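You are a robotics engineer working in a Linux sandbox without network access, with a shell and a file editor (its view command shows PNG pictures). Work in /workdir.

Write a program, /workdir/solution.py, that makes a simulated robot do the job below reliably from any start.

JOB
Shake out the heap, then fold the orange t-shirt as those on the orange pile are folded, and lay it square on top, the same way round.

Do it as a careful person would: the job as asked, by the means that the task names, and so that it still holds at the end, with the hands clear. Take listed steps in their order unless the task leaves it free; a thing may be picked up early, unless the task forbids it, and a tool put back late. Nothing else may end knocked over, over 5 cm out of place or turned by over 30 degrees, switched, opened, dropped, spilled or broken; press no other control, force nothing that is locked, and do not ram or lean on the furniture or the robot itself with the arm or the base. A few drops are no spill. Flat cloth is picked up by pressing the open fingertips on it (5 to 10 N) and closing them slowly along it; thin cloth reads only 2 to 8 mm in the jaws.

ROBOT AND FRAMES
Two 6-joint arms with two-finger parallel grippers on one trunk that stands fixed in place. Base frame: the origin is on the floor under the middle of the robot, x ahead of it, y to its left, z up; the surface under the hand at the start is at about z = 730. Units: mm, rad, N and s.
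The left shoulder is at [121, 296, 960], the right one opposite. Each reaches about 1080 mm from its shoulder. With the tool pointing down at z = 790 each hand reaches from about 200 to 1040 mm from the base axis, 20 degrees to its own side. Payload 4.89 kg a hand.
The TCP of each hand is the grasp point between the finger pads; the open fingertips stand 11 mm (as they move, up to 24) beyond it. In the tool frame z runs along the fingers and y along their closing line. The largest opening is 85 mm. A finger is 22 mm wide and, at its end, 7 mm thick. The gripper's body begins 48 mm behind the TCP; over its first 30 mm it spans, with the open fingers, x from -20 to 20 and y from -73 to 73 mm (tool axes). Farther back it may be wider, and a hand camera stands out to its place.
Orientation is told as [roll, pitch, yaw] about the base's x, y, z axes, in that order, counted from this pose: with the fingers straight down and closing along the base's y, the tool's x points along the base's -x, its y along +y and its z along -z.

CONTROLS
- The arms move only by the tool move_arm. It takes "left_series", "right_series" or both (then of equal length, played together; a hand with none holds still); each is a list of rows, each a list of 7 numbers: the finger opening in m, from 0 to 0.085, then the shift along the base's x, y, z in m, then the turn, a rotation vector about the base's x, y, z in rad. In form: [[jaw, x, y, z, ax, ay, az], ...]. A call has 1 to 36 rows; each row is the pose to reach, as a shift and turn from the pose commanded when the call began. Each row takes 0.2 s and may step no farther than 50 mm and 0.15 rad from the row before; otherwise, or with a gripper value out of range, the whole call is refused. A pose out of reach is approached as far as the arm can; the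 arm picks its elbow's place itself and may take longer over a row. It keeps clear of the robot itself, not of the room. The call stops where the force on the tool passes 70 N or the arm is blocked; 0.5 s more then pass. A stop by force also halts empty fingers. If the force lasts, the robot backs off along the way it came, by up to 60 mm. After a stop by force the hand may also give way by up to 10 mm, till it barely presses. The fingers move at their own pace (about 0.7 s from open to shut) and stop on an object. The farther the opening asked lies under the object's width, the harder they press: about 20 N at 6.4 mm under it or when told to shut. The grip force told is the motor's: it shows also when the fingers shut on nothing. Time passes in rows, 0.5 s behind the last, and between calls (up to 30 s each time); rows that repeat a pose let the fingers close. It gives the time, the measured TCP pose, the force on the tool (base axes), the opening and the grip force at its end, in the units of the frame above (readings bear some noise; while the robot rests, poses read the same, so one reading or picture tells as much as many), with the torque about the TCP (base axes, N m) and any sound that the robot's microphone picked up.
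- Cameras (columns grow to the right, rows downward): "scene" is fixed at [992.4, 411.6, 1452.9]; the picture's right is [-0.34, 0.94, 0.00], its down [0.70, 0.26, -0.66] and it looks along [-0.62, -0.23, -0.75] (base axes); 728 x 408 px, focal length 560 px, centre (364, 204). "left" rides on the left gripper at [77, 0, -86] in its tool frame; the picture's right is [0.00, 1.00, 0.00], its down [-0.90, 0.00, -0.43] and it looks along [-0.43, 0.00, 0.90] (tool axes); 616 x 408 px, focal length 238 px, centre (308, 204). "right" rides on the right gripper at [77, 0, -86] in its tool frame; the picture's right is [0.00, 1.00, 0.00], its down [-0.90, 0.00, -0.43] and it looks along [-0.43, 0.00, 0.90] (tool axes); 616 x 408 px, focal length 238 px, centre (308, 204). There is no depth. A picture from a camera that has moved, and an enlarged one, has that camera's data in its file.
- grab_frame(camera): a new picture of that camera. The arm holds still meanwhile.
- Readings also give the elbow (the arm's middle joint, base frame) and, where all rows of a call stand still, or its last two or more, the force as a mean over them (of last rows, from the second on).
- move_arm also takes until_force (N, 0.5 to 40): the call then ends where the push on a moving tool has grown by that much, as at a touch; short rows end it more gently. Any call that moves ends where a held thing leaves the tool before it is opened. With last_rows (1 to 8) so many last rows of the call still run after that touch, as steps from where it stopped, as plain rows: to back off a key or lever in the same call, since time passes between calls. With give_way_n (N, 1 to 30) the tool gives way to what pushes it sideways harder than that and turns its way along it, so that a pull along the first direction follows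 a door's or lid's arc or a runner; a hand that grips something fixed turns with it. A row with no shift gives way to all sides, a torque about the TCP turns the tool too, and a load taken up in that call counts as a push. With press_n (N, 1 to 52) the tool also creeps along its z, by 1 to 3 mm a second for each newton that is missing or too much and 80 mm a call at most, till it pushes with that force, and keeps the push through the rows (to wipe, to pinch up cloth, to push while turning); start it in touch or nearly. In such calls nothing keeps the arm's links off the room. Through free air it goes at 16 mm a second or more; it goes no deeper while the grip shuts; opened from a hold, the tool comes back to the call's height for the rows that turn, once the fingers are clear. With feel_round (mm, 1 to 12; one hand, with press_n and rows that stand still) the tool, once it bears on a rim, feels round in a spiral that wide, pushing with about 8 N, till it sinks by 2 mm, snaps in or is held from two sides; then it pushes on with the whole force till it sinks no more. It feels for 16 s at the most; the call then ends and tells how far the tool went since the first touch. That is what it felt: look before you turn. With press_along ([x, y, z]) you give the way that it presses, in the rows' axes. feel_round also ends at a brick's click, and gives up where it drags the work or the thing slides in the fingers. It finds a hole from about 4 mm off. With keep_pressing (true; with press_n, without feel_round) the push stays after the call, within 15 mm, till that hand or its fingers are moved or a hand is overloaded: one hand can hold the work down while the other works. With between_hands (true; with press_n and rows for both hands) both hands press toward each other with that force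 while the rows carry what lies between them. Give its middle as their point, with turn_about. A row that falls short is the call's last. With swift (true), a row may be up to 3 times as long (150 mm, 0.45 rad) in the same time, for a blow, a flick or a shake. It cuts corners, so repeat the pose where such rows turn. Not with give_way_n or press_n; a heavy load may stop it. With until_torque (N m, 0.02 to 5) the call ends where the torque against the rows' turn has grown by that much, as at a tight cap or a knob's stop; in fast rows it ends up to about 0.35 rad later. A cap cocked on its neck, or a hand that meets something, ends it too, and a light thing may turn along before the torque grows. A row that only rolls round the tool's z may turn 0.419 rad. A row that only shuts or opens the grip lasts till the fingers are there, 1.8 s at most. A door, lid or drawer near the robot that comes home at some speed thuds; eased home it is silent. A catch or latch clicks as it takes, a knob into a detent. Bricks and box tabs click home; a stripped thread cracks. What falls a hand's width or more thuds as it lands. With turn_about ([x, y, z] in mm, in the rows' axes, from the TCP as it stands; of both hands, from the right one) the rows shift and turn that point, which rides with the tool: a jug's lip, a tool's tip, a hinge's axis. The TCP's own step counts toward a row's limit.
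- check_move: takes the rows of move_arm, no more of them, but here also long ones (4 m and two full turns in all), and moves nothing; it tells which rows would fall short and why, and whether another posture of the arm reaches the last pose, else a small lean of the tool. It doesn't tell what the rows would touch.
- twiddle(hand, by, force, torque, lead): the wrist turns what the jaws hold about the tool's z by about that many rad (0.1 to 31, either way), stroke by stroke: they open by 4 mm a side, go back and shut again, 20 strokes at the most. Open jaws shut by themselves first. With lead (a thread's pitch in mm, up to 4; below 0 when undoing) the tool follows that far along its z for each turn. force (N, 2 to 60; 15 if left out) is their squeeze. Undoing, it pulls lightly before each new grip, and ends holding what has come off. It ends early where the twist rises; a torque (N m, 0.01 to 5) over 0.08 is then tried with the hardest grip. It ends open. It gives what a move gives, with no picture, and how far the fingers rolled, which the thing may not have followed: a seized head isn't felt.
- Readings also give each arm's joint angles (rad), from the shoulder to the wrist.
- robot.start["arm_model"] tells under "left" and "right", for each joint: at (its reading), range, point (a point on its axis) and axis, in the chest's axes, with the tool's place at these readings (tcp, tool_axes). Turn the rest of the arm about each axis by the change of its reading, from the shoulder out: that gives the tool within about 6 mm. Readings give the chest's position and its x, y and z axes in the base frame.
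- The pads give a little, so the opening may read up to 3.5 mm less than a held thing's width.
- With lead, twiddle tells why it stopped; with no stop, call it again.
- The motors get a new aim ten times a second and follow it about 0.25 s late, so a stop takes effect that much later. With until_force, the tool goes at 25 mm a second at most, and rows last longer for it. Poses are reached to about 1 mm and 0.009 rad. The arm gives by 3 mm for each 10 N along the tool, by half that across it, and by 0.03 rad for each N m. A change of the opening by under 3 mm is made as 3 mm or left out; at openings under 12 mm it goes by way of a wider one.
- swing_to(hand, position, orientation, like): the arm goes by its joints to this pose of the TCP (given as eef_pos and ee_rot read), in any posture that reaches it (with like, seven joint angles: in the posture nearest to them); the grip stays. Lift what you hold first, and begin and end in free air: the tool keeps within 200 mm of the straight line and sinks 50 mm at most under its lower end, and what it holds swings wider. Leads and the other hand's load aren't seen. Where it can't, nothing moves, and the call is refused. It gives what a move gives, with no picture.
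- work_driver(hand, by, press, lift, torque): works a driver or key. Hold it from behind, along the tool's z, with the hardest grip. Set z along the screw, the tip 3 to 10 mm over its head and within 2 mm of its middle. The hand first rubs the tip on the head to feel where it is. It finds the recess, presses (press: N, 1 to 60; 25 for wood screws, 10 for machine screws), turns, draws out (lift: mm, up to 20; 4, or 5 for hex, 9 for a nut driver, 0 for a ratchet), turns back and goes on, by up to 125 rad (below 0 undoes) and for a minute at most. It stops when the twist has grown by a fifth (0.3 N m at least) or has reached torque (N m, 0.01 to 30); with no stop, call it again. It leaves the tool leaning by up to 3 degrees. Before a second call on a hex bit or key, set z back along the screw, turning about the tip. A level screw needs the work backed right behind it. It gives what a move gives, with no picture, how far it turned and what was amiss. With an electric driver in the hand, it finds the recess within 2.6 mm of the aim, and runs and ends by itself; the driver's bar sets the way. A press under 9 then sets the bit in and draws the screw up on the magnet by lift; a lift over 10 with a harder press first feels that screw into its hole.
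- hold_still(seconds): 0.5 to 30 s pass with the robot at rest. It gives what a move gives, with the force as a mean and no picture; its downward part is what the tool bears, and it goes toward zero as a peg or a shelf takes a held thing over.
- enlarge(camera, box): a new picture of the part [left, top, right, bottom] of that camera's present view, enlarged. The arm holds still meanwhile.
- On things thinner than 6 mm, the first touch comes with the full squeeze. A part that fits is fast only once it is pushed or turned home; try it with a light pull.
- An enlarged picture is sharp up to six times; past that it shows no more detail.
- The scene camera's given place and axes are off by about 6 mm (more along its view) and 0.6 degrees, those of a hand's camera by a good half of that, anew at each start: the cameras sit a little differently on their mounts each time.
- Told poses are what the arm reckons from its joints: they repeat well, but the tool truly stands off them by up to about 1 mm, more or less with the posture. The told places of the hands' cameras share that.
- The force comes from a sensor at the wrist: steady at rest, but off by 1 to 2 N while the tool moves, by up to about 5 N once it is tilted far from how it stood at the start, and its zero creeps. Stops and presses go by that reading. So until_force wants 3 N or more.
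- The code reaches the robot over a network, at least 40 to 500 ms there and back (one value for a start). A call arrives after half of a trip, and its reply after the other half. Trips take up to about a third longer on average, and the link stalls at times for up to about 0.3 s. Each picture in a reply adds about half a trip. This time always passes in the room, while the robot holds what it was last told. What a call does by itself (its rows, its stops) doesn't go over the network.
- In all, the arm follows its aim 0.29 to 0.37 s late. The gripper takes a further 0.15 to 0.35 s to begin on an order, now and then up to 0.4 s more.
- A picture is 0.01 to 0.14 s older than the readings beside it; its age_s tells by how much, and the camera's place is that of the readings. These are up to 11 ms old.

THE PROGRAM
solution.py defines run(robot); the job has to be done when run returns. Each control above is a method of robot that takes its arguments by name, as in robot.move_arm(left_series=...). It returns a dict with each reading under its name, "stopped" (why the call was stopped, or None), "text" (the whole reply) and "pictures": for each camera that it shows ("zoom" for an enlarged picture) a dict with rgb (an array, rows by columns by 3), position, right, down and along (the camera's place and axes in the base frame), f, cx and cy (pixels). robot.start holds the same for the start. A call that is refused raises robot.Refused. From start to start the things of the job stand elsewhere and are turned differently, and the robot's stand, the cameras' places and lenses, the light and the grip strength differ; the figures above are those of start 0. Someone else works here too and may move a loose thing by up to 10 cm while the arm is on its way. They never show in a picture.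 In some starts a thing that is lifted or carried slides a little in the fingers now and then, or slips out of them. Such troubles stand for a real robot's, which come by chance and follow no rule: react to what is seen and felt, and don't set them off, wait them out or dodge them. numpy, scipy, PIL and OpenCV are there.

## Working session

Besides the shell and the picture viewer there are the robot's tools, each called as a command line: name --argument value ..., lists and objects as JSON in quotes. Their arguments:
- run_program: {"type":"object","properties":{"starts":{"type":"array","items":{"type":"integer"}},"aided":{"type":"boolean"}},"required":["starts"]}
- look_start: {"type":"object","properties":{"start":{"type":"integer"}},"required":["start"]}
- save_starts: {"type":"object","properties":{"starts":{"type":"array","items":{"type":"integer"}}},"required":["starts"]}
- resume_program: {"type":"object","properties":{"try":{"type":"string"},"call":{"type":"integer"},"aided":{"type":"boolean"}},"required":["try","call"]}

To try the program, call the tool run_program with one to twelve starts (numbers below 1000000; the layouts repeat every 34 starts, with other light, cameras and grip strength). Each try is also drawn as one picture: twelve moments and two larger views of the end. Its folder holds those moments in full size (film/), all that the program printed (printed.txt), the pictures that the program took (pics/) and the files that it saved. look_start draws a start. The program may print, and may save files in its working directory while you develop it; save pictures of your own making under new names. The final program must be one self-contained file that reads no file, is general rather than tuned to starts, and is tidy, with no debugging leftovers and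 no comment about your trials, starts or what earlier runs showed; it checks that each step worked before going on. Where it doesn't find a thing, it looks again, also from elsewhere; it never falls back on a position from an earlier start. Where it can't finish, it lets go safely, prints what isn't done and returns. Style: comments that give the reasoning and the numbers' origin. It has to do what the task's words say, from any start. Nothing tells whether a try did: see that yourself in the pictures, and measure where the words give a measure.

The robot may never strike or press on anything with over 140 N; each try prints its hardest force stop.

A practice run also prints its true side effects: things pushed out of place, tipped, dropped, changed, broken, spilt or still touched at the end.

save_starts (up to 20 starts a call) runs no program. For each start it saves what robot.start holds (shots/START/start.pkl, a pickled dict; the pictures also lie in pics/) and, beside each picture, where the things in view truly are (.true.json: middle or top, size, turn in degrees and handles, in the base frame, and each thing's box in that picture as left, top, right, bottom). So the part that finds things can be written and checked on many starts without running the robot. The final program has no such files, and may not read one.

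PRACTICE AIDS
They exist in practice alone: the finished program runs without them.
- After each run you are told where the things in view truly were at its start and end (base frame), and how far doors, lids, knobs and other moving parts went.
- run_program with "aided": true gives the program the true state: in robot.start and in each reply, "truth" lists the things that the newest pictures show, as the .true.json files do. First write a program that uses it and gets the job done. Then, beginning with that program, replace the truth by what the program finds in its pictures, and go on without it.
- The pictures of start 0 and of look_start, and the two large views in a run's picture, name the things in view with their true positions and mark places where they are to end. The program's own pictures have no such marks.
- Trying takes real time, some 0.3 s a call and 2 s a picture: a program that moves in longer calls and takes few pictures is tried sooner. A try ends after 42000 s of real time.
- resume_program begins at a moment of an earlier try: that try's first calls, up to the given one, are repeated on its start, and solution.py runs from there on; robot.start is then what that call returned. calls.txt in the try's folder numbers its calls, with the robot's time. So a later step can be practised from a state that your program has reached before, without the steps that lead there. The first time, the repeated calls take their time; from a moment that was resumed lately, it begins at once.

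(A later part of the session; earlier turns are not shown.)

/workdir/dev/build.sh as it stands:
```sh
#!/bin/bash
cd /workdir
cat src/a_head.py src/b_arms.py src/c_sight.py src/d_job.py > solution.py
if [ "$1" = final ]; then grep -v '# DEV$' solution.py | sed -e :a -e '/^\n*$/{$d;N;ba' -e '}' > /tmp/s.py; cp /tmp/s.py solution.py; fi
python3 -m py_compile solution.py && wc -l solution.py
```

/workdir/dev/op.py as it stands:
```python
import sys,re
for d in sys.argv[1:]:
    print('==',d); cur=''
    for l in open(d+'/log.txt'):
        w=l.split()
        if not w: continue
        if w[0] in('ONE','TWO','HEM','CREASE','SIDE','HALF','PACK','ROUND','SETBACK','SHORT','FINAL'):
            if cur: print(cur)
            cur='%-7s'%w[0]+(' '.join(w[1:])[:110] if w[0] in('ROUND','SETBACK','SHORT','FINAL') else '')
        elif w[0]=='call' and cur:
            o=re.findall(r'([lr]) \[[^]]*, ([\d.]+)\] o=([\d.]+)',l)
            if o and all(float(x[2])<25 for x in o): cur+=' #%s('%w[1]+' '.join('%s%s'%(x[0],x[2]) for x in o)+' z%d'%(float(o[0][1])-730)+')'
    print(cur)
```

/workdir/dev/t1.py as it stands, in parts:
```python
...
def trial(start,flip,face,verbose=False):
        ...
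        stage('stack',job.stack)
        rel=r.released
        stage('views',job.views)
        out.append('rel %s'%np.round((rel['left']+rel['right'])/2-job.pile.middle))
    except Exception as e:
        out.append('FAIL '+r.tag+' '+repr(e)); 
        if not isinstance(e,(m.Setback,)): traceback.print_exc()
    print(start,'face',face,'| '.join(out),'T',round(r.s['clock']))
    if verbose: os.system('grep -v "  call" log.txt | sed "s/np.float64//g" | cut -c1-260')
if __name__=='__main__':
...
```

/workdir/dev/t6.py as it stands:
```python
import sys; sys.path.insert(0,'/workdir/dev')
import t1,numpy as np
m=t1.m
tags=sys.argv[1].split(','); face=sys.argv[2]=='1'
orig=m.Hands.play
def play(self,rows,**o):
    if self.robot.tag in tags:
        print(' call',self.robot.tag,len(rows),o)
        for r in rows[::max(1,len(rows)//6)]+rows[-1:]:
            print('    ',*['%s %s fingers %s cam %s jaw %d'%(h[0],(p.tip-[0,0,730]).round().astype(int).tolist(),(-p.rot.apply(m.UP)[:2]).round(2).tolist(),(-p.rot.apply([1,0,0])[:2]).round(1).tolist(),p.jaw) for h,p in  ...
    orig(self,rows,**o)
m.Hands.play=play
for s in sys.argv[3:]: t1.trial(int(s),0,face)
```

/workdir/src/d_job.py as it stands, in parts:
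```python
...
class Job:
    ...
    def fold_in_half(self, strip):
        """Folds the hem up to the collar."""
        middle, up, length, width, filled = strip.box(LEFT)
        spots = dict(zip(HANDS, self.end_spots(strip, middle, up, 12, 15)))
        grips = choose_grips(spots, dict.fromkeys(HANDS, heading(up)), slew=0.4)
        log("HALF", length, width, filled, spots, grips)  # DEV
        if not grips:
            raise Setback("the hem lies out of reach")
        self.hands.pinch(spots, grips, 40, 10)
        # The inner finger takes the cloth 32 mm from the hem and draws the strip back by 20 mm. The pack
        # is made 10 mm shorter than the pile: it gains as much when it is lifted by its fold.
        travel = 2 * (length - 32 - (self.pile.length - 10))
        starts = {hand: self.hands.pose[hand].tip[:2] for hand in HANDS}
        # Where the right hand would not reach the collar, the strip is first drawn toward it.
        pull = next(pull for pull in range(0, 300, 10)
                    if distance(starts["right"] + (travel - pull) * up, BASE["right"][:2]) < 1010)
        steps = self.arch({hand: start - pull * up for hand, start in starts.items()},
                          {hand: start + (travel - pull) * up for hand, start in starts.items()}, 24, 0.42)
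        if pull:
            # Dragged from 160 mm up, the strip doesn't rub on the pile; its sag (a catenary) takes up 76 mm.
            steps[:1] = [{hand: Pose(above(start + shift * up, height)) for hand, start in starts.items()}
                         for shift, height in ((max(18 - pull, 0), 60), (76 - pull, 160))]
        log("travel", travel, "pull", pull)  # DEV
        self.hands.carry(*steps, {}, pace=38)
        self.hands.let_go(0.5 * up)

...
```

```bash
cd /workdir; python3 dev/t6.py half,stack 1 28 2>&1 | cut -c1-220 | head -90
```

```text
 call half 8 {'swift': True}
     l [562, 549, 444] fingers [-0.04, -0.29] cam [-0.3, -0.9] jaw 85 r [364, -226, 229] fingers [-0.0, -0.0] cam [-0.9, -0.4] jaw 40
     l [573, 488, 380] fingers [-0.04, -0.14] cam [-0.5, -0.9] jaw 85 r [378, -131, 208] fingers [-0.0, -0.0] cam [-0.9, -0.3] jaw 40
     l [583, 428, 316] fingers [0.0, 0.0] cam [-0.7, -0.7] jaw 85 r [392, -37, 187] fingers [-0.0, -0.0] cam [-1.0, -0.2] jaw 40
     l [594, 367, 252] fingers [-0.07, -0.02] cam [-0.9, -0.5] jaw 70 r [406, 57, 167] fingers [0.07, 0.01] cam [-1.0, -0.2] jaw 40
     l [605, 307, 189] fingers [-0.13, -0.02] cam [-1.0, -0.3] jaw 55 r [420, 152, 146] fingers [0.13, 0.01] cam [-1.0, -0.1] jaw 40
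     l [616, 246, 125] fingers [-0.2, 0.0] cam [-1.0, 0.0] jaw 40 r [434, 246, 125] fingers [0.2, -0.0] cam [-1.0, 0.0] jaw 40
     l [599, 246, 42] fingers [-0.2, 0.0] cam [-1.0, 0.0] jaw 40 r [451, 246, 42] fingers [0.2, 0.0] cam [-1.0, -0.0] jaw 40
     l [594, 246, 18] fingers [-0.2, -0.0] cam [-1.0, -0.0] jaw 40 r [456, 246, 18] fingers [0.2, -0.0] cam [-1.0, -0.0] jaw 40
     l [594, 246, 18] fingers [-0.2, -0.0] cam [-1.0, -0.0] jaw 40 r [456, 246, 18] fingers [0.2, -0.0] cam [-1.0, -0.0] jaw 40
 call half 5 {'press_n': 7}
     l [594, 246, 18] fingers [-0.2, -0.0] cam [-1.0, -0.0] jaw 40 r [456, 246, 18] fingers [0.2, -0.0] cam [-1.0, -0.0] jaw 40
     l [594, 246, 18] fingers [-0.2, -0.0] cam [-1.0, -0.0] jaw 40 r [456, 246, 18] fingers [0.2, -0.0] cam [-1.0, -0.0] jaw 40
     l [594, 246, 18] fingers [-0.2, -0.0] cam [-1.0, -0.0] jaw 40 r [456, 246, 18] fingers [0.2, -0.0] cam [-1.0, -0.0] jaw 40
     l [594, 246, 18] fingers [-0.2, -0.0] cam [-1.0, -0.0] jaw 40 r [456, 246, 18] fingers [0.2, -0.0] cam [-1.0, -0.0] jaw 40
     l [594, 246, 18] fingers [-0.2, -0.0] cam [-1.0, -0.0] jaw 0 r [456, 246, 18] fingers [0.2, -0.0] cam [-1.0, -0.0] jaw 0
     l [594, 246, 18] fingers [-0.2, -0.0] cam [-1.0, -0.0] jaw 0 r [456, 246, 18] fingers [0.2, -0.0] cam [-1.0, -0.0] jaw 0
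 call half 16 {}
     l [594, 246, 35] fingers [-0.2, -0.0] cam [-1.0, -0.0] jaw 0 r [456, 246, 35] fingers [0.2, -0.0] cam [-1.0, -0.0] jaw 0
     l [594, 238, 93] fingers [-0.2, -0.0] cam [-1.0, -0.0] jaw 0 r [456, 238, 93] fingers [0.2, -0.0] cam [-1.0, -0.0] jaw 0
     l [594, 222, 160] fingers [-0.2, -0.0] cam [-1.0, -0.0] jaw 0 r [456, 222, 160] fingers [0.2, -0.0] cam [-1.0, -0.0] jaw 0
     l [594, 291, 154] fingers [-0.2, -0.0] cam [-1.0, -0.0] jaw 0 r [456, 291, 154] fingers [0.2, -0.0] cam [-1.0, -0.0] jaw 0
     l [594, 364, 158] fingers [-0.2, -0.0] cam [-1.0, -0.0] jaw 0 r [456, 364, 158] fingers [0.2, -0.0] cam [-1.0, -0.0] jaw 0
     l [594, 418, 113] fingers [-0.26, -0.0] cam [-1.0, -0.0] jaw 0 r [456, 418, 113] fingers [0.2, 0.08] cam [-1.0, 0.0] jaw 0
     l [594, 472, 68] fingers [-0.24, -0.0] cam [-1.0, -0.0] jaw 0 r [456, 472, 68] fingers [0.2, 0.27] cam [-1.0, 0.1] jaw 0
     l [594, 509, 24] fingers [-0.22, -0.0] cam [-1.0, -0.0] jaw 0 r [456, 509, 24] fingers [0.26, 0.38] cam [-1.0, 0.1] jaw 0
     l [594, 509, 24] fingers [-0.22, -0.0] cam [-1.0, -0.0] jaw 0 r [456, 509, 24] fingers [0.26, 0.38] cam [-1.0, 0.1] jaw 0
 call half 4 {}
     l [594, 509, 24] fingers [-0.22, -0.0] cam [-1.0, -0.0] jaw 30 r [456, 509, 24] fingers [0.26, 0.38] cam [-1.0, 0.1] jaw 30
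     l [594, 524, 28] fingers [-0.22, -0.0] cam [-1.0, -0.0] jaw 30 r [456, 524, 28] fingers [0.26, 0.45] cam [-1.0, 0.1] jaw 30
     l [594, 529, 54] fingers [-0.22, -0.0] cam [-1.0, -0.0] jaw 30 r [456, 529, 54] fingers [0.33, 0.43] cam [-0.9, 0.1] jaw 30
     l [594, 534, 79] fingers [-0.22, -0.0] cam [-1.0, -0.0] jaw 30 r [456, 534, 79] fingers [0.31, 0.49] cam [-0.9, 0.1] jaw 30
     l [594, 534, 79] fingers [-0.22, -0.0] cam [-1.0, -0.0] jaw 30 r [456, 534, 79] fingers [0.31, 0.49] cam [-0.9, 0.1] jaw 30
 call stack 9 {'swift': True}
     l [594, 534, 120] fingers [-0.22, -0.0] cam [-1.0, -0.0] jaw 30 r [456, 534, 120] fingers [0.31, 0.49] cam [-0.9, 0.1] jaw 30
     l [595, 479, 151] fingers [-0.17, -0.02] cam [-1.0, -0.2] jaw 30 r [443, 427, 131] fingers [0.23, 0.39] cam [-1.0, 0.0] jaw 30
     l [595, 424, 182] fingers [-0.11, -0.02] cam [-0.9, -0.4] jaw 30 r [429, 320, 142] fingers [0.14, 0.27] cam [-1.0, -0.1] jaw 30
     l [595, 369, 213] fingers [-0.06, -0.02] cam [-0.8, -0.6] jaw 30 r [416, 213, 153] fingers [0.07, 0.14] cam [-1.0, -0.2] jaw 30
     l [595, 314, 243] fingers [-0.0, -0.0] cam [-0.7, -0.7] jaw 30 r [403, 107, 164] fingers [0.0, 0.0] cam [-1.0, -0.3] jaw 30
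     l [596, 259, 284] fingers [-0.03, -0.11] cam [-0.6, -0.8] jaw 43 r [390, 0, 186] fingers [-0.0, 0.0] cam [-0.9, -0.3] jaw 32
     l [596, 204, 326] fingers [-0.04, -0.22] cam [-0.4, -0.9] jaw 57 r [376, -107, 207] fingers [-0.0, -0.0] cam [-0.9, -0.4] jaw 35
     l [596, 149, 367] fingers [-0.03, -0.33] cam [-0.2, -0.9] jaw 71 r [363, -213, 229] fingers [-0.0, -0.0] cam [-0.9, -0.4] jaw 37
     l [597, 94, 408] fingers [-0.0, -0.43] cam [-0.0, -0.9] jaw 85 r [350, -320, 250] fingers [-0.0, -0.0] cam [-0.9, -0.5] jaw 40
     l [597, 94, 408] fingers [-0.0, -0.43] cam [-0.0, -0.9] jaw 85 r [350, -320, 250] fingers [-0.0, -0.0] cam [-0.9, -0.5] jaw 40
 call stack 6 {'swift': True}
     l [589, 180, 424] fingers [-0.0, -0.29] cam [-0.0, -1.0] jaw 85 r [350, -320, 250] fingers [-0.0, -0.0] cam [-0.9, -0.5] jaw 40
     l [581, 265, 441] fingers [-0.0, -0.15] cam [-0.0, -1.0] jaw 85 r [350, -320, 250] fingers [-0.0, -0.0] cam [-0.9, -0.5] jaw 40
     l [574, 350, 458] fingers [-0.0, -0.0] cam [-0.0, -1.0] jaw 85 r [350, -320, 250] fingers [-0.0, -0.0] cam [-0.9, -0.5] jaw 40
     l [566, 436, 474] fingers [-0.0, -0.15] cam [-0.0, -1.0] jaw 85 r [350, -320, 250] fingers [-0.0, -0.0] cam [-0.9, -0.5] jaw 40
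     l [559, 521, 491] fingers [-0.0, -0.29] cam [-0.0, -1.0] jaw 85 r [350, -320, 250] fingers [-0.0, -0.0] cam [-0.9, -0.5] jaw 40
     l [551, 607, 508] fingers [-0.0, -0.43] cam [-0.0, -0.9] jaw 85 r [350, -320, 250] fingers [-0.0, -0.0] cam [-0.9, -0.5] jaw 40
     l [551, 607, 508] fingers [-0.0, -0.43] cam [-0.0, -0.9] jaw 85 r [350, -320, 250] fingers [-0.0, -0.0] cam [-0.9, -0.5] jaw 40
 call stack 8 {'swift': True}
     l [560, 554, 443] fingers [-0.04, -0.29] cam [-0.3, -0.9] jaw 85 r [364, -218, 228] fingers [-0.0, -0.0] cam [-0.9, -0.4] jaw 40
     l [569, 501, 378] fingers [-0.04, -0.14] cam [-0.5, -0.8] jaw 85 r [378, -116, 206] fingers [-0.0, -0.0] cam [-0.9, -0.4] jaw 40
     l [579, 449, 314] fingers [0.0, -0.0] cam [-0.7, -0.7] jaw 85 r [392, -15, 184] fingers [-0.0, -0.0] cam [-1.0, -0.3] jaw 40
     l [588, 396, 249] fingers [-0.09, 0.1] cam [-0.9, -0.5] jaw 74 r [405, 87, 162] fingers [0.09, 0.13] cam [-1.0, -0.2] jaw 44
     l [597, 343, 185] fingers [-0.16, 0.22] cam [-1.0, -0.2] jaw 63 r [419, 189, 140] fingers [0.18, 0.24] cam [-1.0, -0.1] jaw 48
     l [606, 291, 120] fingers [-0.19, 0.34] cam [-1.0, -0.0] jaw 52 r [433, 291, 118] fingers [0.28, 0.34] cam [-1.0, 0.0] jaw 52
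     l [591, 320, 42] fingers [-0.19, 0.34] cam [-1.0, 0.0] jaw 52 r [457, 320, 42] fingers [0.28, 0.34] cam [-1.0, 0.0] jaw 52
     l [586, 328, 20] fingers [-0.19, 0.34] cam [-1.0, -0.0] jaw 52 r [463, 328, 21] fingers [0.28, 0.34] cam [-1.0, -0.0] jaw 52
     l [586, 328, 20] fingers [-0.19, 0.34] cam [-1.0, -0.0] jaw 52 r [463, 328, 21] fingers [0.28, 0.34] cam [-1.0, -0.0] jaw 52
 call stack 5 {'press_n': 7}
     l [586, 328, 20] fingers [-0.19, 0.34] cam [-1.0, -0.0] jaw 52 r [463, 328, 21] fingers [0.28, 0.34] cam [-1.0, -0.0] jaw 52
     l [586, 328, 20] fingers [-0.19, 0.34] cam [-1.0, -0.0] jaw 52 r [463, 328, 21] fingers [0.28, 0.34] cam [-1.0, -0.0] jaw 52
     l [586, 328, 20] fingers [-0.19, 0.34] cam [-1.0, -0.0] jaw 52 r [463, 328, 21] fingers [0.28, 0.34] cam [-1.0, -0.0] jaw 52
     l [586, 328, 20] fingers [-0.19, 0.34] cam [-1.0, -0.0] jaw 52 r [463, 328, 21] fingers [0.28, 0.34] cam [-1.0, -0.0] jaw 52
     l [586, 328, 20] fingers [-0.19, 0.34] cam [-1.0, -0.0] jaw 0 r [463, 328, 21] fingers [0.28, 0.34] cam [-1.0, -0.0] jaw 0
     l [586, 328, 20] fingers [-0.19, 0.34] cam [-1.0, -0.0] jaw 0 r [463, 328, 21] fingers [0.28, 0.34] cam [-1.0, -0.0] jaw 0
 call stack 35 {}
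     l [587, 328, 19] fingers [-0.22, 0.26] cam [-1.0, 0.0] jaw 0 r [463, 328, 19] fingers [0.21, 0.26] cam [-1.0, -0.0] jaw 0
     l [589, 328, 112] fingers [-0.38, -0.0] cam [-0.9, -0.0] jaw 0 r [461, 328, 112] fingers [-0.0, -0.0] cam [-1.0, -0.0] jaw 0
     l [597, 324, 259] fingers [-0.33, -0.06] cam [-0.9, -0.1] jaw 0 r [472, 312, 259] fingers [0.06, -0.0] cam [-1.0, -0.1] jaw 0
     l [637, 302, 278] fingers [-0.37, -0.02] cam [-0.8, -0.6] jaw 0 r [533, 233, 278] fingers [0.02, -0.0] cam [-0.8, -0.6] jaw 0
     l [665, 272, 297] fingers [-0.32, -0.01] cam [-0.4, -0.9] jaw 0 r [606, 162, 297] fingers [0.01, 0.0] cam [-0.5, -0.9] jaw 0
     l [683, 236, 307] fingers [-0.3, -0.04] cam [-0.0, -1.0] jaw 0 r [677, 109, 307] fingers [0.04, 0.05] cam [-0.0, -1.0] jaw 0
     l [695, 203, 307] fingers [0.1, -0.15] cam [0.3, -1.0] jaw 0 r [725, 83, 307] fingers [0.25, 0.1] cam [0.2, -1.0] jaw 0
     l [701, 185, 307] fingers [0.27, -0.05] cam [0.4, -0.9] jaw 0 r [752, 67, 307] fingers [0.36, 0.17] cam [0.4, -0.9] jaw 0
 call stack 17 {}
     l [701, 185, 280] fingers [0.39, -0.02] cam [0.4, -0.9] jaw 0 r [752, 67, 280] fingers [0.36, 0.16] cam [0.4, -0.9] jaw 0
     l [678, 175, 250] fingers [0.48, 0.05] cam [0.4, -0.9] jaw 0 r [729, 58, 250] fingers [0.36, 0.21] cam [0.4, -0.9] jaw 0
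     l [638, 157, 231] fingers [0.56, 0.09] cam [0.4, -0.9] jaw 0 r [688, 40, 231] fingers [0.36, 0.19] cam [0.4, -0.9] jaw 0
     l [602, 142, 200] fingers [0.61, 0.11] cam [0.4, -0.9] jaw 0 r [652, 25, 200] fingers [0.36, 0.18] cam [0.4, -0.9] jaw 0
     l [566, 127, 168] fingers [0.64, 0.13] cam [0.4, -0.9] jaw 0 r [616, 9, 168] fingers [0.36, 0.17] cam [0.4, -0.9] jaw 0
     l [537, 114, 133] fingers [0.66, 0.14] cam [0.4, -0.9] jaw 0 r [587, -3, 133] fingers [0.36, 0.16] cam [0.4, -0.9] jaw 0
     l [514, 104, 96] fingers [0.67, 0.14] cam [0.4, -0.9] jaw 0 r [564, -13, 96] fingers [0.36, 0.16] cam [0.4, -0.9] jaw 0
     l [493, 95, 68] fingers [0.68, 0.15] cam [0.4, -0.9] jaw 0 r [543, -22, 68] fingers [0.36, 0.16] cam [0.4, -0.9] jaw 0
     l [484, 92, 58] fingers [0.68, 0.15] cam [0.4, -0.9] jaw 0 r [534, -26, 58] fingers [0.36, 0.16] cam [0.4, -0.9] jaw 0
     l [484, 92, 58] fingers [0.68, 0.15] cam [0.4, -0.9] jaw 0 r [534, -26, 58] fingers [0.36, 0.16] cam [0.4, -0.9] jaw 0
 call stack 5 {}
```

```bash
cd /workdir; sed -i 's/BASE\["right"\]\[:2\]) < 1010)/BASE["right"][:2]) < 1030)/' src/d_job.py; bash dev/build.sh; python3 dev/t1.py q 28 4 12 11 2>&1 | cut -c1-330 | sed 's/.*side/side/'; nproc
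```

```text
1040 solution.py
side 16s cpu0.6 l0.5| half 10s cpu0.1 l0.7| stack 23s cpu0.7 l0.8| views 3s cpu0.0 l0.7| rel [-87. -37.] T 135
side 16s cpu0.8 l0.5| half 10s cpu0.2 l0.7| stack 23s cpu0.9 l0.8| views 3s cpu0.0 l0.7| rel [-87. -37.] T 136
side 16s cpu0.8 l0.5| half 10s cpu0.2 l0.7| stack 22s cpu0.9 l0.7| views 3s cpu0.0 l0.6| rel [-89. -33.] T 134
side 14s cpu0.7 l0.5| half 10s cpu0.1 l0.7| stack 22s cpu0.8 l0.8| views 3s cpu0.0 l0.7| rel [-89. -33.] T 134
side 16s cpu0.7 l0.4| half 10s cpu0.1 l0.7| stack 22s cpu0.8 l0.8| views 3s cpu0.0 l0.7| rel [-91. -30.] T 133
side 14s cpu0.7 l0.5| half 10s cpu0.2 l0.7| stack 22s cpu0.9 l0.8| views 3s cpu0.0 l0.7| rel [-91. -30.] T 133
side 16s cpu0.7 l0.5| half 10s cpu0.2 l0.7| stack 22s cpu0.9 l0.8| views 3s cpu0.0 l0.7| rel [-89. -36.] T 134
side 16s cpu0.8 l0.5| half 10s cpu0.2 l0.7| stack 22s cpu0.9 l0.7| views 3s cpu0.0 l0.6| rel [-89. -35.] T 136
2
```

run_program --starts '[164,155,174,182,181,153]' --aided false

```text
start 164: the program ran to its end; ended at 142 s after 52 calls; force stops 0; side effects: none; picture: runs/018_start164/film.png
truly, at the start (base frame, mm): orange t-shirt middle [658.0, 376.0, 763.0], its own corners (two of the hem, then the upper outer ends) [[663.0, 420.0, 731.0], [669.0, 365.0, 732.0], [664.0, 260.0, 731.0], [595.0, 403.0, 733.0]], the middle of its top edge [661.0, 343.0, 782.0], 18% lying open; round brush middle [452.0, 769.0, 781.0], turned -100.0 degrees; rod oil bottle middle [461.0, 819.0, 786.0], turned -100.0 degrees; folded orange t-shirt middle [594.0, 69.0, 761.0], turned -66.0 degrees; folded orange t-shirt middle [601.0, 76.0, 740.0], turned -68.0 degrees; sheet cleaner bottle middle [470.0, 872.0, 789.0], turned -100.0 degrees; caddy middle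 [466.0, 846.0, 746.0], turned -100.0 degrees; glue stick middle [480.0, 923.0, 778.0], turned -100.0 degrees; tray middle [690.0, 840.0, 745.0], turned -90.0 degrees; towel middle [720.0, 845.0, 753.0], its own corners [[709.0, 856.0, 735.0], [659.0, 744.0, 739.0], [746.0, 765.0, 735.0], [771.0, 964.0, 735.0]], 27% lying open
truly, at the end (base frame, mm): orange t-shirt middle [502.0, 482.0, 737.0], its own corners (two of the hem, then the upper outer ends) [[557.0, 251.0, 735.0], [381.0, 307.0, 732.0], [351.0, 558.0, 738.0], [488.0, 553.0, 768.0]], the middle of its top edge [556.0, 671.0, 732.0], 73% lying open
Not done: the shirt is not folded neatly on the pile, because front and back have come apart at the hem

start 155: the program ran to its end; ended at 190 s after 79 calls; force stops 0; side effects: none; picture: runs/018_start155/film.png
truly, at the start (base frame, mm): orange t-shirt middle [658.0, 426.0, 763.0], its own corners (two of the hem, then the upper outer ends) [[663.0, 471.0, 731.0], [669.0, 415.0, 732.0], [664.0, 310.0, 731.0], [595.0, 453.0, 733.0]], the middle of its top edge [661.0, 393.0, 782.0], 18% lying open; folded orange t-shirt middle [591.0, 58.0, 761.0], turned -112.0 degrees; folded orange t-shirt middle [600.0, 62.0, 740.0], turned -115.0 degrees
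truly, at the end (base frame, mm): orange t-shirt middle [573.0, 61.0, 788.0], its own corners (two of the hem, then the upper outer ends) [[651.0, 53.0, 773.0], [624.0, -7.0, 779.0], [644.0, 90.0, 795.0], [592.0, -7.0, 805.0]], the middle of its top edge [669.0, 19.0, 773.0], 26% lying open; folded orange t-shirt middle [591.0, 58.0, 761.0], turned -112.0 degrees; folded orange t-shirt middle [600.0, 62.0, 740.0], turned -115.0 degrees

start 174: the program ran to its end; ended at 222 s after 79 calls; force stops 0; side effects: none; picture: runs/018_start174/film.png
truly, at the start (base frame, mm): orange t-shirt middle [652.0, 394.0, 763.0], its own corners (two of the hem, then the upper outer ends) [[647.0, 350.0, 731.0], [641.0, 405.0, 732.0], [646.0, 510.0, 731.0], [715.0, 367.0, 733.0]], the middle of its top edge [649.0, 427.0, 782.0], 18% lying open; folded orange t-shirt middle [593.0, 55.0, 761.0], turned -68.0 degrees; folded orange t-shirt middle [600.0, 63.0, 740.0], turned -70.0 degrees; round brush middle [443.0, 663.0, 781.0], turned -95.0 degrees; rod oil bottle middle [447.0, 712.0, 786.0], turned -95.0 degrees; sheet cleaner bottle middle [452.0, 766.0, 789.0], turned -95.0 degrees; caddy middle [450.0, 740.0, 746.0], turned -95.0 degrees; glue stick middle [457.0, 818.0, 778.0], turned -95.0 degrees
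truly, at the end (base frame, mm): orange t-shirt middle [578.0, 44.0, 786.0], its own corners (two of the hem, then the upper outer ends) [[649.0, 112.0, 773.0], [663.0, 40.0, 774.0], [613.0, 97.0, 789.0], [644.0, 14.0, 798.0]], the middle of its top edge [676.0, 86.0, 773.0], 27% lying open; folded orange t-shirt middle [592.0, 55.0, 761.0], turned -68.0 degrees; folded orange t-shirt middle [600.0, 63.0, 740.0], turned -70.0 degrees

start 182: the program ran to its end; ended at 220 s after 80 calls; force stops 0; side effects: none; picture: runs/018_start182/film.png
truly, at the start (base frame, mm): orange t-shirt middle [708.0, 326.0, 763.0], its own corners (two of the hem, then the upper outer ends) [[713.0, 370.0, 731.0], [719.0, 315.0, 732.0], [714.0, 210.0, 731.0], [645.0, 353.0, 733.0]], the middle of its top edge [711.0, 293.0, 782.0], 18% lying open; round brush middle [420.0, 588.0, 781.0], turned -93.0 degrees; rod oil bottle middle [422.0, 638.0, 786.0], turned -93.0 degrees; sheet cleaner bottle middle [425.0, 692.0, 789.0], turned -93.0 degrees; glue stick middle [427.0, 744.0, 778.0], turned -93.0 degrees; caddy middle [424.0, 666.0, 746.0], turned -93.0 degrees; folded orange t-shirt middle [641.0, -6.0, 761.0], turned -70.0 degrees; folded orange t-shirt middle [649.0, 3.0, 740.0], turned -73.0 degrees; tray middle [740.0, 790.0, 745.0], turned -90.0 degrees; towel middle [770.0, 795.0, 753.0], its own corners [[759.0, 806.0, 735.0], [709.0, 694.0, 739.0], [796.0, 715.0, 735.0], [821.0, 914.0, 735.0]], 27% lying open
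truly, at the end (base frame, mm): orange t-shirt middle [625.0, -13.0, 788.0], its own corners (two of the hem, then the upper outer ends) [[670.0, 41.0, 773.0], [683.0, -66.0, 788.0], [671.0, 29.0, 779.0], [700.0, -32.0, 787.0]], the middle of its top edge [742.0, 34.0, 774.0], 29% lying open; folded orange t-shirt middle [641.0, -6.0, 761.0], turned -70.0 degrees; folded orange t-shirt middle [649.0, 3.0, 740.0], turned -73.0 degrees
Not done: the shirt is not folded neatly on the pile, because the shirt does not lie square on the pile

start 181: the program ran to its end; ended at 197 s after 79 calls; force stops 0; side effects: none; picture: runs/018_start181/film.png
truly, at the start (base frame, mm): orange t-shirt middle [752.0, 394.0, 763.0], its own corners (two of the hem, then the upper outer ends) [[747.0, 350.0, 731.0], [741.0, 405.0, 732.0], [746.0, 510.0, 731.0], [815.0, 367.0, 733.0]], the middle of its top edge [749.0, 427.0, 782.0], 18% lying open; folded orange t-shirt middle [682.0, 11.0, 761.0], turned -68.0 degrees; folded orange t-shirt middle [690.0, 19.0, 740.0], turned -70.0 degrees; round brush middle [591.0, 745.0, 781.0], turned -102.0 degrees
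truly, at the end (base frame, mm): orange t-shirt middle [664.0, 3.0, 786.0], its own corners (two of the hem, then the upper outer ends) [[731.0, 46.0, 773.0], [768.0, -40.0, 777.0], [693.0, 74.0, 789.0], [722.0, -41.0, 797.0]], the middle of its top edge [766.0, 53.0, 773.0], 28% lying open; folded orange t-shirt middle [682.0, 11.0, 761.0], turned -68.0 degrees; folded orange t-shirt middle [690.0, 19.0, 740.0], turned -70.0 degrees

start 153: the program ran to its end; ended at 222 s after 79 calls; force stops 0; side effects: none; picture: runs/018_start153/film.png
truly, at the start (base frame, mm): orange t-shirt middle [658.0, 426.0, 763.0], its own corners (two of the hem, then the upper outer ends) [[663.0, 470.0, 731.0], [669.0, 415.0, 732.0], [664.0, 310.0, 731.0], [595.0, 453.0, 733.0]], the middle of its top edge [661.0, 393.0, 782.0], 18% lying open; folded orange t-shirt middle [591.0, 60.0, 761.0], turned -69.0 degrees; folded orange t-shirt middle [599.0, 69.0, 740.0], turned -72.0 degrees
truly, at the end (base frame, mm): orange t-shirt middle [571.0, 55.0, 787.0], its own corners (two of the hem, then the upper outer ends) [[622.0, 108.0, 776.0], [653.0, 33.0, 779.0], [566.0, 119.0, 787.0], [645.0, 35.0, 790.0]], the middle of its top edge [687.0, 94.0, 773.0], 28% lying open; folded orange t-shirt middle [591.0, 60.0, 761.0], turned -69.0 degrees; folded orange t-shirt middle [599.0, 69.0, 740.0], turned -72.0 degrees
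```

```bash
cd /workdir; python3 dev/op.py runs/018* 2>&1 | cut -c1-200; for d in runs/018*; do echo $d;  grep -E "^side:|^HALF|^travel|^PACK|^pile\?" $d/log.txt | sed 's/np.float64//g; s/array//g' | cut -c1-150; done; cat dev/fin2.py; python3 dev/fin2.py runs/018_start155 runs/018_start174 runs/018_start182 runs/018_start181 runs/018_start153
```

```text
== runs/018_start153
ONE     #15(l1.6 z5) #16(l1.6 z11)
TWO     #21(l3.6 r2.3 z6) #22(l3.6 r2.3 z382) #23(r2.3 z380) #24(l3.6 r2.3 z372) #25(l3.6 r2.3 z11)
TWO     #30(l3.9 r2.3 z4) #31(l3.9 r2.3 z383) #32(r2.3 z381) #33(l3.9 r2.3 z373) #34(l3.9 r2.3 z11)
HEM     #39(l3.1 r2.3 z2) #40(l3.1 r2.3 z459) #41(l3.1 r2.3 z10)
CREASE  #46(l2.9 r3.9 z3) #47(l2.9 r3.1 z355) #48(l2.9 r3.6 z11)
SIDE    #53(r2.9 l2.3 z2) #54(l2.3 r2.9 z10)
HALF    #59(l2.9 r2.3 z5) #60(l2.9 r2.3 z22)
PACK    #67(l6.8 r6.8 z11) #71(l5.7 r6.0 z312) #73(l5.7 r6.0 z56)
FINAL  overhang far, left, near, right [6.4, 3.9, 9.6, 7.5] print shift [7.9, -3.1] bulge 9.1 5912
== runs/018_start155
ONE     #15(l2.1 z6) #16(l2.1 z11)
TWO     #21(l3.5 r3.1 z4) #22(l3.5 r3.1 z382) #23(r3.1 z381) #24(l3.5 r3.1 z371) #25(l3.5 r3.1 z9)
TWO     #30(l2.4 r2.4 z3) #31(l2.4 r2.1 z383) #32(r2.4 z381) #33(l2.4 r2.1 z374) #34(l2.4 r2.1 z12)
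HEM     #39(l3.1 r2.8 z2) #40(l3.1 r2.8 z459) #41(l3.1 r2.8 z10)
CREASE  #46(l3.1 r4.9 z2) #47(l3.1 r2.4 z356) #48(l3.1 r2.4 z12)
SIDE    #53(r2.8 l2.4 z2) #54(l2.4 r2.8 z10)
HALF    #59(l2.1 r2.4 z7) #60(l2.1 r2.4 z22)
PACK    #67(l5.9 r6.3 z9) #71(l5.6 r5.9 z304) #73(l5.9 r6.3 z55)
FINAL  overhang far, left, near, right [-2.9, 0.5, 13.1, 7.8] print shift [-4.3, 1.6] bulge 7.4 6100
== runs/018_start164
ONE     #15(l2.5 z5) #16(l2.5 z10)
TWO     #21(l3.6 r2.9 z4) #22(l3.2 r2.5 z382) #23(r2.9 z381) #24(l3.2 r2.5 z371) #25(l3.2 r2.9 z10)
TWO     #30(l2.9 r2.5 z3) #31(l2.9 r2.5 z383) #32(r2.5 z381) #33(l2.9 r2.5 z372) #34(l2.9 r2.5 z10)
HEM     #39(l2.5 r2.5 z2) #40(l2.5 r2.5 z459) #41(l2.5 r2.5 z10)
CREASE  #46(l3.6 r4.4 z2) #47(l3.6 r2.1 z355) #48(l3.6 r2.1 z11)
ROUND  front and back have come apart at the hem
SETBACKTraceback (most recent call last):
== runs/018_start174
ONE     #15(l3.2 z6) #16(l2.9 z12)
TWO     #21(l3.2 r2.3 z4) #22(l3.2 r2.3 z382) #23(r2.3 z381) #24(l3.2 r2.3 z372) #25(l3.2 r2.3 z10)
TWO     #30(l3.2 r2.3 z4) #31(l3.2 r2.3 z383) #32(r2.3 z381) #33(l3.2 r2.3 z373) #34(l3.2 r2.3 z10)
HEM     #39(l3.2 r2.9 z3) #40(l3.2 r2.9 z459) #41(l3.2 r2.9 z10)
CREASE  #46(l3.2 r4.0 z2) #47(l3.2 r3.6 z354) #48(l3.2 r3.6 z11)
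SIDE    #53(r2.0 l2.0 z2) #54(l2.0 r2.0 z10)
HALF    #59(l2.9 r4.0 z5) #60(l2.9 r4.0 z21)
PACK    #67(l6.5 r6.8 z9) #71(l5.6 r5.9 z309) #73(l5.6 r6.5 z56)
FINAL  overhang far, left, near, right [-3.6, 4.8, 13.7, 12.1] print shift [-2.9, 0.5] bulge 7.1 6264
== runs/018_start181
ONE     #15(l2.8 z5) #16(l2.8 z11)
TWO     #21(l3.1 r1.6 z5) #22(l3.1 r1.6 z382) #23(r1.6 z381) #24(l3.1 r1.6 z371) #25(l3.1 r1.6 z10)
TWO     #30(l3.7 r3.7 z5) #31(l3.7 r3.7 z383) #32(r3.7 z381) #33(l3.7 r3.7 z372) #34(l3.7 r3.7 z11)
HEM     #39(l2.8 r2.5 z2) #40(l2.8 r2.5 z458) #41(l2.8 r2.5 z9)
CREASE  #46(l3.1 r3.1 z2) #47(l3.1 r2.8 z352) #48(l3.1 r2.8 z10)
SIDE    #53(r2.5 l2.5 z3) #54(l2.5 r2.5 z9)
HALF    #59(l3.7 r3.1 z4) #60(l3.1 r2.8 z21)
PACK    #67(l6.5 r6.5 z8) #71(l5.9 r5.9 z303) #73(l6.5 r6.5 z55)
FINAL  overhang far, left, near, right [-3.6, 1.6, 13.5, 16.8] print shift [-1.2, 12.7] bulge 13.9 5732
== runs/018_start182
ONE     #15(l2.0 z4) #16(l1.7 z12)
TWO     #21(l3.1 r2.7 z4) #22(l3.1 r2.7 z381) #23(r2.7 z382) #24(l3.1 r2.7 z371) #25(l3.1 r2.7 z9)
TWO     #30(l3.1 r2.4 z4) #31(l3.1 r2.4 z383) #32(r2.4 z382) #33(l3.1 r2.4 z373) #34(l3.1 r2.4 z11)
HEM     #39(l2.4 r2.7 z2) #40(l2.4 r2.7 z459) #41(l2.4 r2.4 z10)
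CREASE  #46(l3.1 r3.1 z1) #47(l2.7 r2.7 z355) #48(l2.7 r2.7 z12)
SIDE    #53(r2.0 l2.0 z2) #54(l2.0 r2.0 z10)
HALF    #59(l2.4 r1.7 z3) #60(l2.4 r1.4 z21)
PACK    #67(l6.5 r6.1 z8) #71(l5.4 r5.1 z322) #73(l5.4 r5.4 z53)
FINAL  overhang far, left, near, right [8.0, 7.9, 17.0, 6.1] print shift [11.1, 4.1] bulge 6.0 6152
ROUND  the shirt does not lie square on the pile
SETBACKTraceback (most recent call last):
runs/018_start153
pile? [591.0, 64.0] [0.9, 0.4] 228.2 188.4 90.2 [540.6, 43.4] 4744
pile? [589.5, 60.8] [0.9, 0.4] 223.7 181.4 90.1 [539.5, 43.6] 4788
side: length 445.8 crease -1.2 0.7 out hem 72.7 out sleeve 161.5
side: length 442.2 crease -2.3 1.3 out hem 5.8 out sleeve 3.2
HALF 444.5 173.4 0.9 {'left': ([616.17653634, 227.86883096]), 'right': ([479.83715863, 231.88001925])} {'left': ((-0.03295515375113123), (-0.200000000
travel 397.6 pull 120
pile? [588.3, 60.3] [0.9, 0.4] 221.9 181.0 90.6 [539.5, 43.8] 5176
PACK 224.0 177.9 0.9
runs/018_start155
pile? [590.6, 62.7] [0.9, -0.4] 226.1 189.7 90.6 [541.7, 78.5] 5468
pile? [591.6, 58.2] [0.9, -0.4] 223.3 183.0 91.1 [543.4, 79.0] 5844
side: length 446.8 crease -8.9 1.8 out hem 74.7 out sleeve 165.0
side: length 448.0 crease -9.0 1.8 out hem -7.6 out sleeve -6.1
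HALF 450.1 169.3 0.9 {'left': ([608.58675707, 217.87028454]), 'right': ([476.52331432, 227.8721505 ])} {'left': ((-0.02940329580529255), (-0.200000000
travel 409.5 pull 120
pile? [591.7, 58.8] [0.9, -0.4] 223.8 183.3 91.1 [543.2, 79.0] 5380
PACK 219.4 170.4 0.9
runs/018_start164
pile? [594.5, 75.6] [0.9, 0.4] 227.5 186.5 90.5 [544.7, 50.6] 6244
pile? [593.6, 70.1] [0.9, 0.4] 224.8 181.9 90.2 [545.6, 50.1] 5688
side: length 443.9 crease -2.0 1.1 out hem 142.7 out sleeve 139.2
runs/018_start174
pile? [593.8, 58.2] [0.9, 0.4] 228.6 188.5 90.4 [544.1, 36.2] 5612
pile? [593.5, 54.6] [0.9, 0.4] 223.7 181.8 90.5 [544.2, 36.3] 5632
side: length 450.9 crease -6.1 1.5 out hem 81.2 out sleeve 154.6
side: length 446.6 crease -7.1 1.8 out hem 0.2 out sleeve 7.7
HALF 450.4 177.0 0.9 {'left': ([610.92848409, 213.97972066]), 'right': ([475.01498719, 221.87218145])} {'left': ((-0.026309634725001807), (-0.20000000
travel 409.4 pull 120
pile? [593.5, 54.5] [0.9, 0.4] 222.6 181.4 90.6 [543.8, 36.6] 5628
PACK 221.9 176.9 0.9
runs/018_start181
pile? [679.5, 19.2] [0.9, 0.4] 223.2 188.8 90.9 [632.5, -4.0] 4532
pile? [682.3, 11.4] [0.9, 0.4] 220.6 180.2 90.9 [633.9, -6.3] 4280
side: length 445.7 crease -2.3 1.3 out hem 68.1 out sleeve 163.4
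side: length 442.6 crease -1.6 1.1 out hem 3.0 out sleeve -2.0
HALF 444.6 170.7 0.9 {'left': ([688.76278159, 175.96175632]), 'right': ([554.92140123, 185.93091907])} {'left': ((-0.014284663454966928), (-0.20000000
travel 404.1 pull 110
pile? [682.5, 11.8] [0.9, 0.4] 221.1 181.0 90.5 [634.6, -6.1] 4568
PACK 217.3 180.3 0.9
runs/018_start182
pile? [642.0, -2.6] [0.9, 0.4] 230.0 193.9 90.5 [593.0, -25.0] 5580
pile? [640.4, -5.0] [0.9, 0.4] 227.2 184.8 90.4 [589.2, -22.1] 5964
side: length 454.9 crease -2.8 1.5 out hem 69.8 out sleeve 153.3
side: length 448.6 crease -2.8 1.6 out hem -2.4 out sleeve -1.1
HALF 450.4 171.9 0.9 {'left': ([656.85992517, 137.94299407]), 'right': ([524.97203503, 139.94165943])} {'left': ((-0.011904196914599652), (-0.20000000
travel 402.5 pull 50
pile? [640.5, -5.5] [0.9, 0.4] 227.9 185.0 90.3 [590.5, -22.6] 5312
PACK 238.0 178.0 0.9
"""Per stack: the close top picture, the hanging pack and the side views."""
import pickle,cv2,numpy as np,sys,glob
rows=[]
for d in sys.argv[1:]:
    for f in sorted(glob.glob(d+'/views*.pkl')):
        n=int(f[-6:-4]); V=pickle.load(open(f,'rb'))
        a=cv2.resize(pickle.load(open(d+'/p%02d.pkl'%n,'rb'))['rgb'],(616,408))[:,90:526].copy()
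        cv2.putText(a,d[5:]+' %d'%n,(5,20),0,0.7,(255,255,0),2)
        hs=[h for h in sorted(glob.glob(d+'/hang*.pkl')) if int(h[-6:-4])<n]
        ims=[a]+([pickle.load(open(hs[-1],'rb'))['rgb'][:,:436]] if hs else [])+[cv2.resize(v,(616,408))[:,90:526] for v in V[1:]]
        while len(ims)<4: ims.append(np.zeros_like(a))
        rows.append(np.hstack(ims))
cv2.imwrite('view/a.png',cv2.resize(np.vstack(rows),None,fx=0.8,fy=0.8,interpolation=cv2.INTER_AREA)[...,::-1])
```

View /workdir/view/a.png

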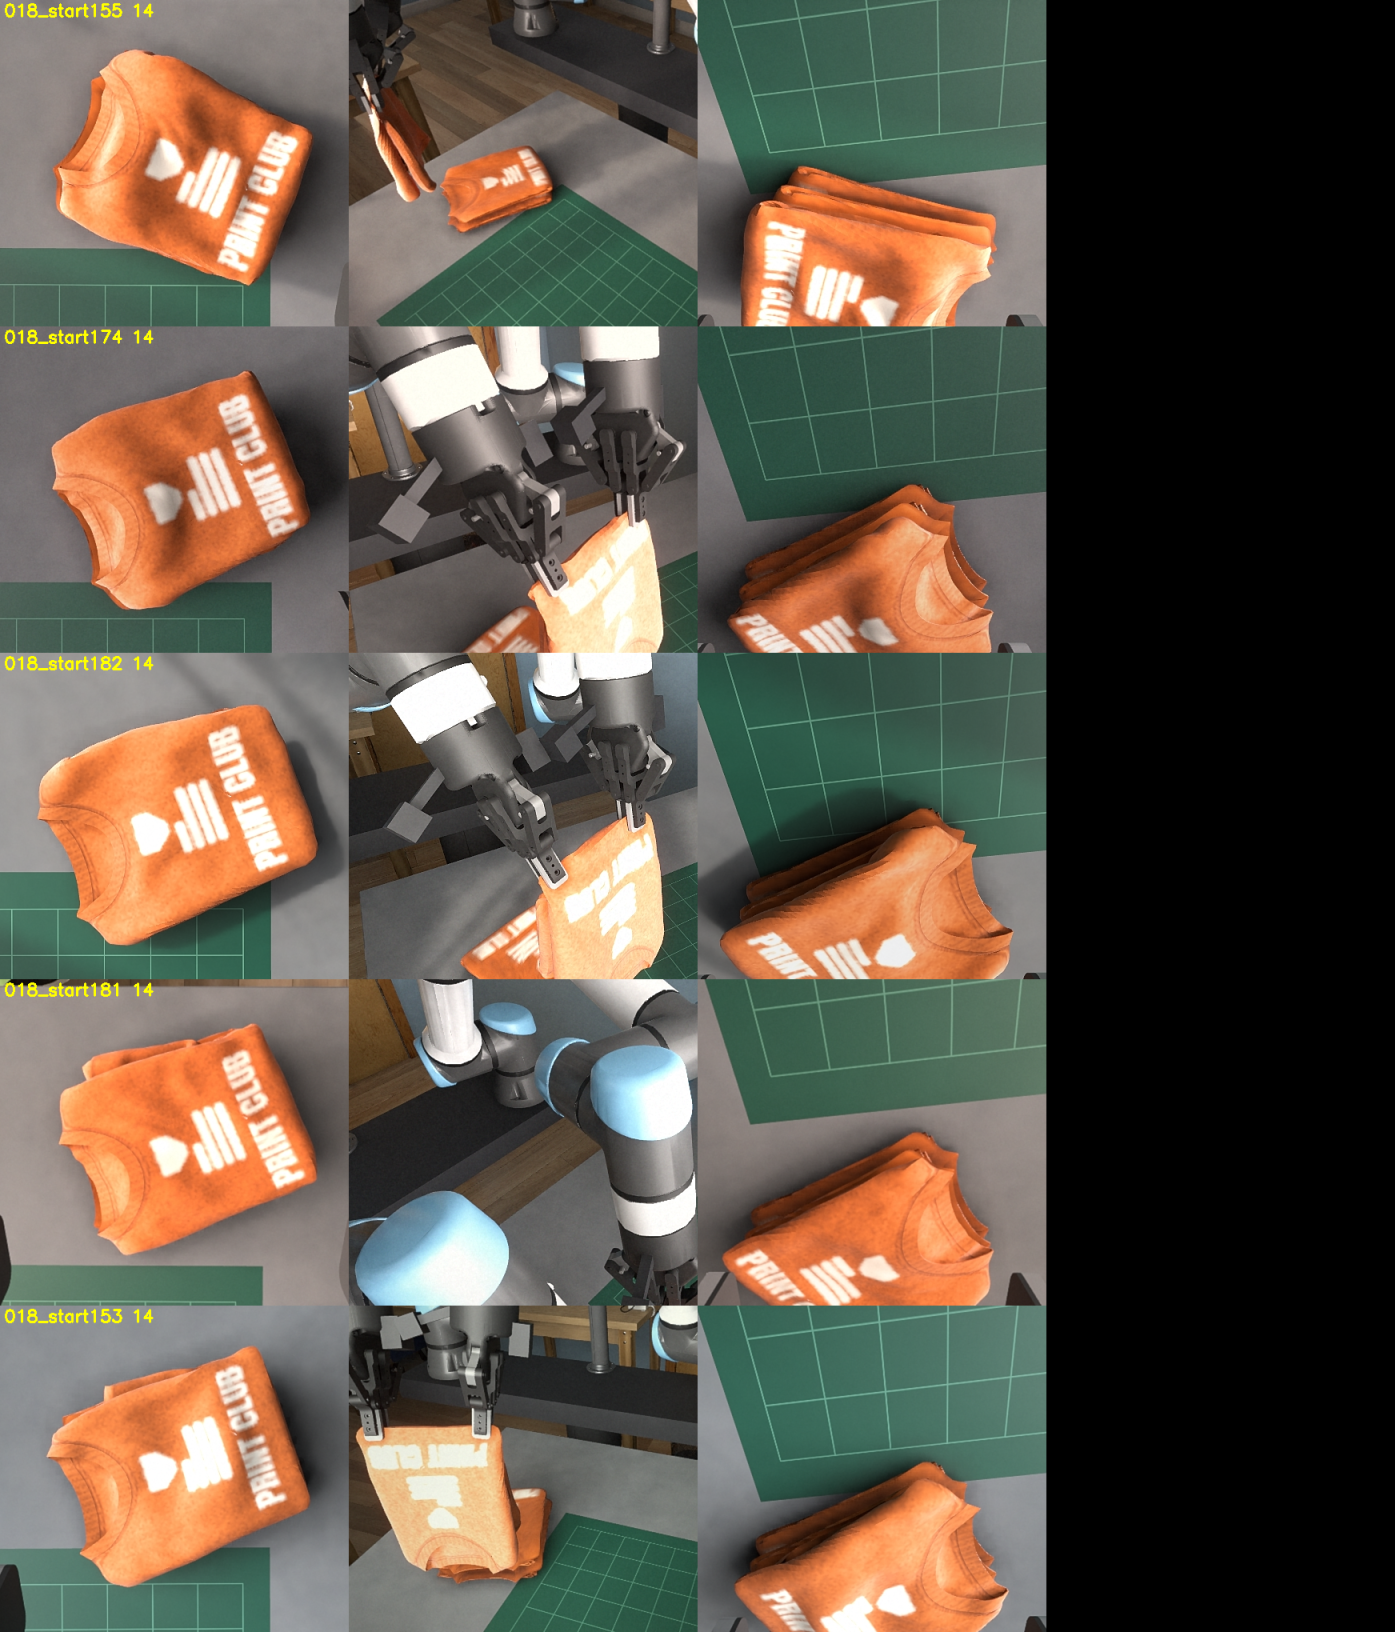

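```bash
cd /workdir; cat dev/zoom.py; python3 dev/zoom.py 260 4 runs/018_start181/p{09,10,11,13}.pkl runs/018_start153/p{09,10,11,13}.pkl runs/018_start164/p{07,08,09,10}.pkl
```

```text
"""zoom.py H x y half file... : top view crops"""
import sys; sys.path.insert(0,'/workdir/dev')
import t2,pickle,numpy as np,cv2
m=t2.m
def crop(f,h=12,half=170,S=2.4,mid=None):
    p=pickle.load(open(f,'rb')); job=t2.job_for(int(f.split('start')[1].split('/')[0])%34)
    if mid is None:
        o=job.outlines(p,h,job.pile.hides(p,h,6) if p['position'][2]>1340 else None)[0]; mid=(o.rim.max(0)+o.rim.min(0))/2
    n=int(half*S); g=(np.arange(-n,n)+.5)/S
    X,Y=np.meshgrid(mid[0]-g,mid[1]-g,indexing='ij')
    rays=np.dstack([X,Y,np.full(X.shape,730.+h)])-p['position']; s=p['f']/(rays@p['along'])
    im=cv2.remap(p['rgb'],(p['cx']-.5+s*(rays@p['right'])).astype('f4'),(p['cy']-.5+s*(rays@p['down'])).astype('f4'),cv2.INTER_CUBIC)
    for v in range(-400,1100,50):
        r=int((mid[0]-v)*S+n); c=int((mid[1]-v)*S+n)
        if 0<r<2*n: cv2.putText(im,'-%d'%v,(0,r+3),0,0.35,(255,255,255),1)
        if 0<c<2*n: cv2.putText(im,'|%d'%v,(c-2,2*n-3),0,0.35,(255,255,255),1)
    cv2.putText(im,f[5:-4],(30,16),0,0.5,(255,255,0),1); return im
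if __name__=='__main__':
    half=int(sys.argv[1]); cols=int(sys.argv[2]); ims=[crop(f,half=half,S=min(1500/cols,560)/2/half) for f in sys.argv[3:]]
    while len(ims)%cols: ims.append(np.zeros_like(ims[0]))
    cv2.imwrite('view/a.png',np.vstack([np.hstack(ims[i:i+cols]) for i in range(0,len(ims),cols)])[...,::-1])
```

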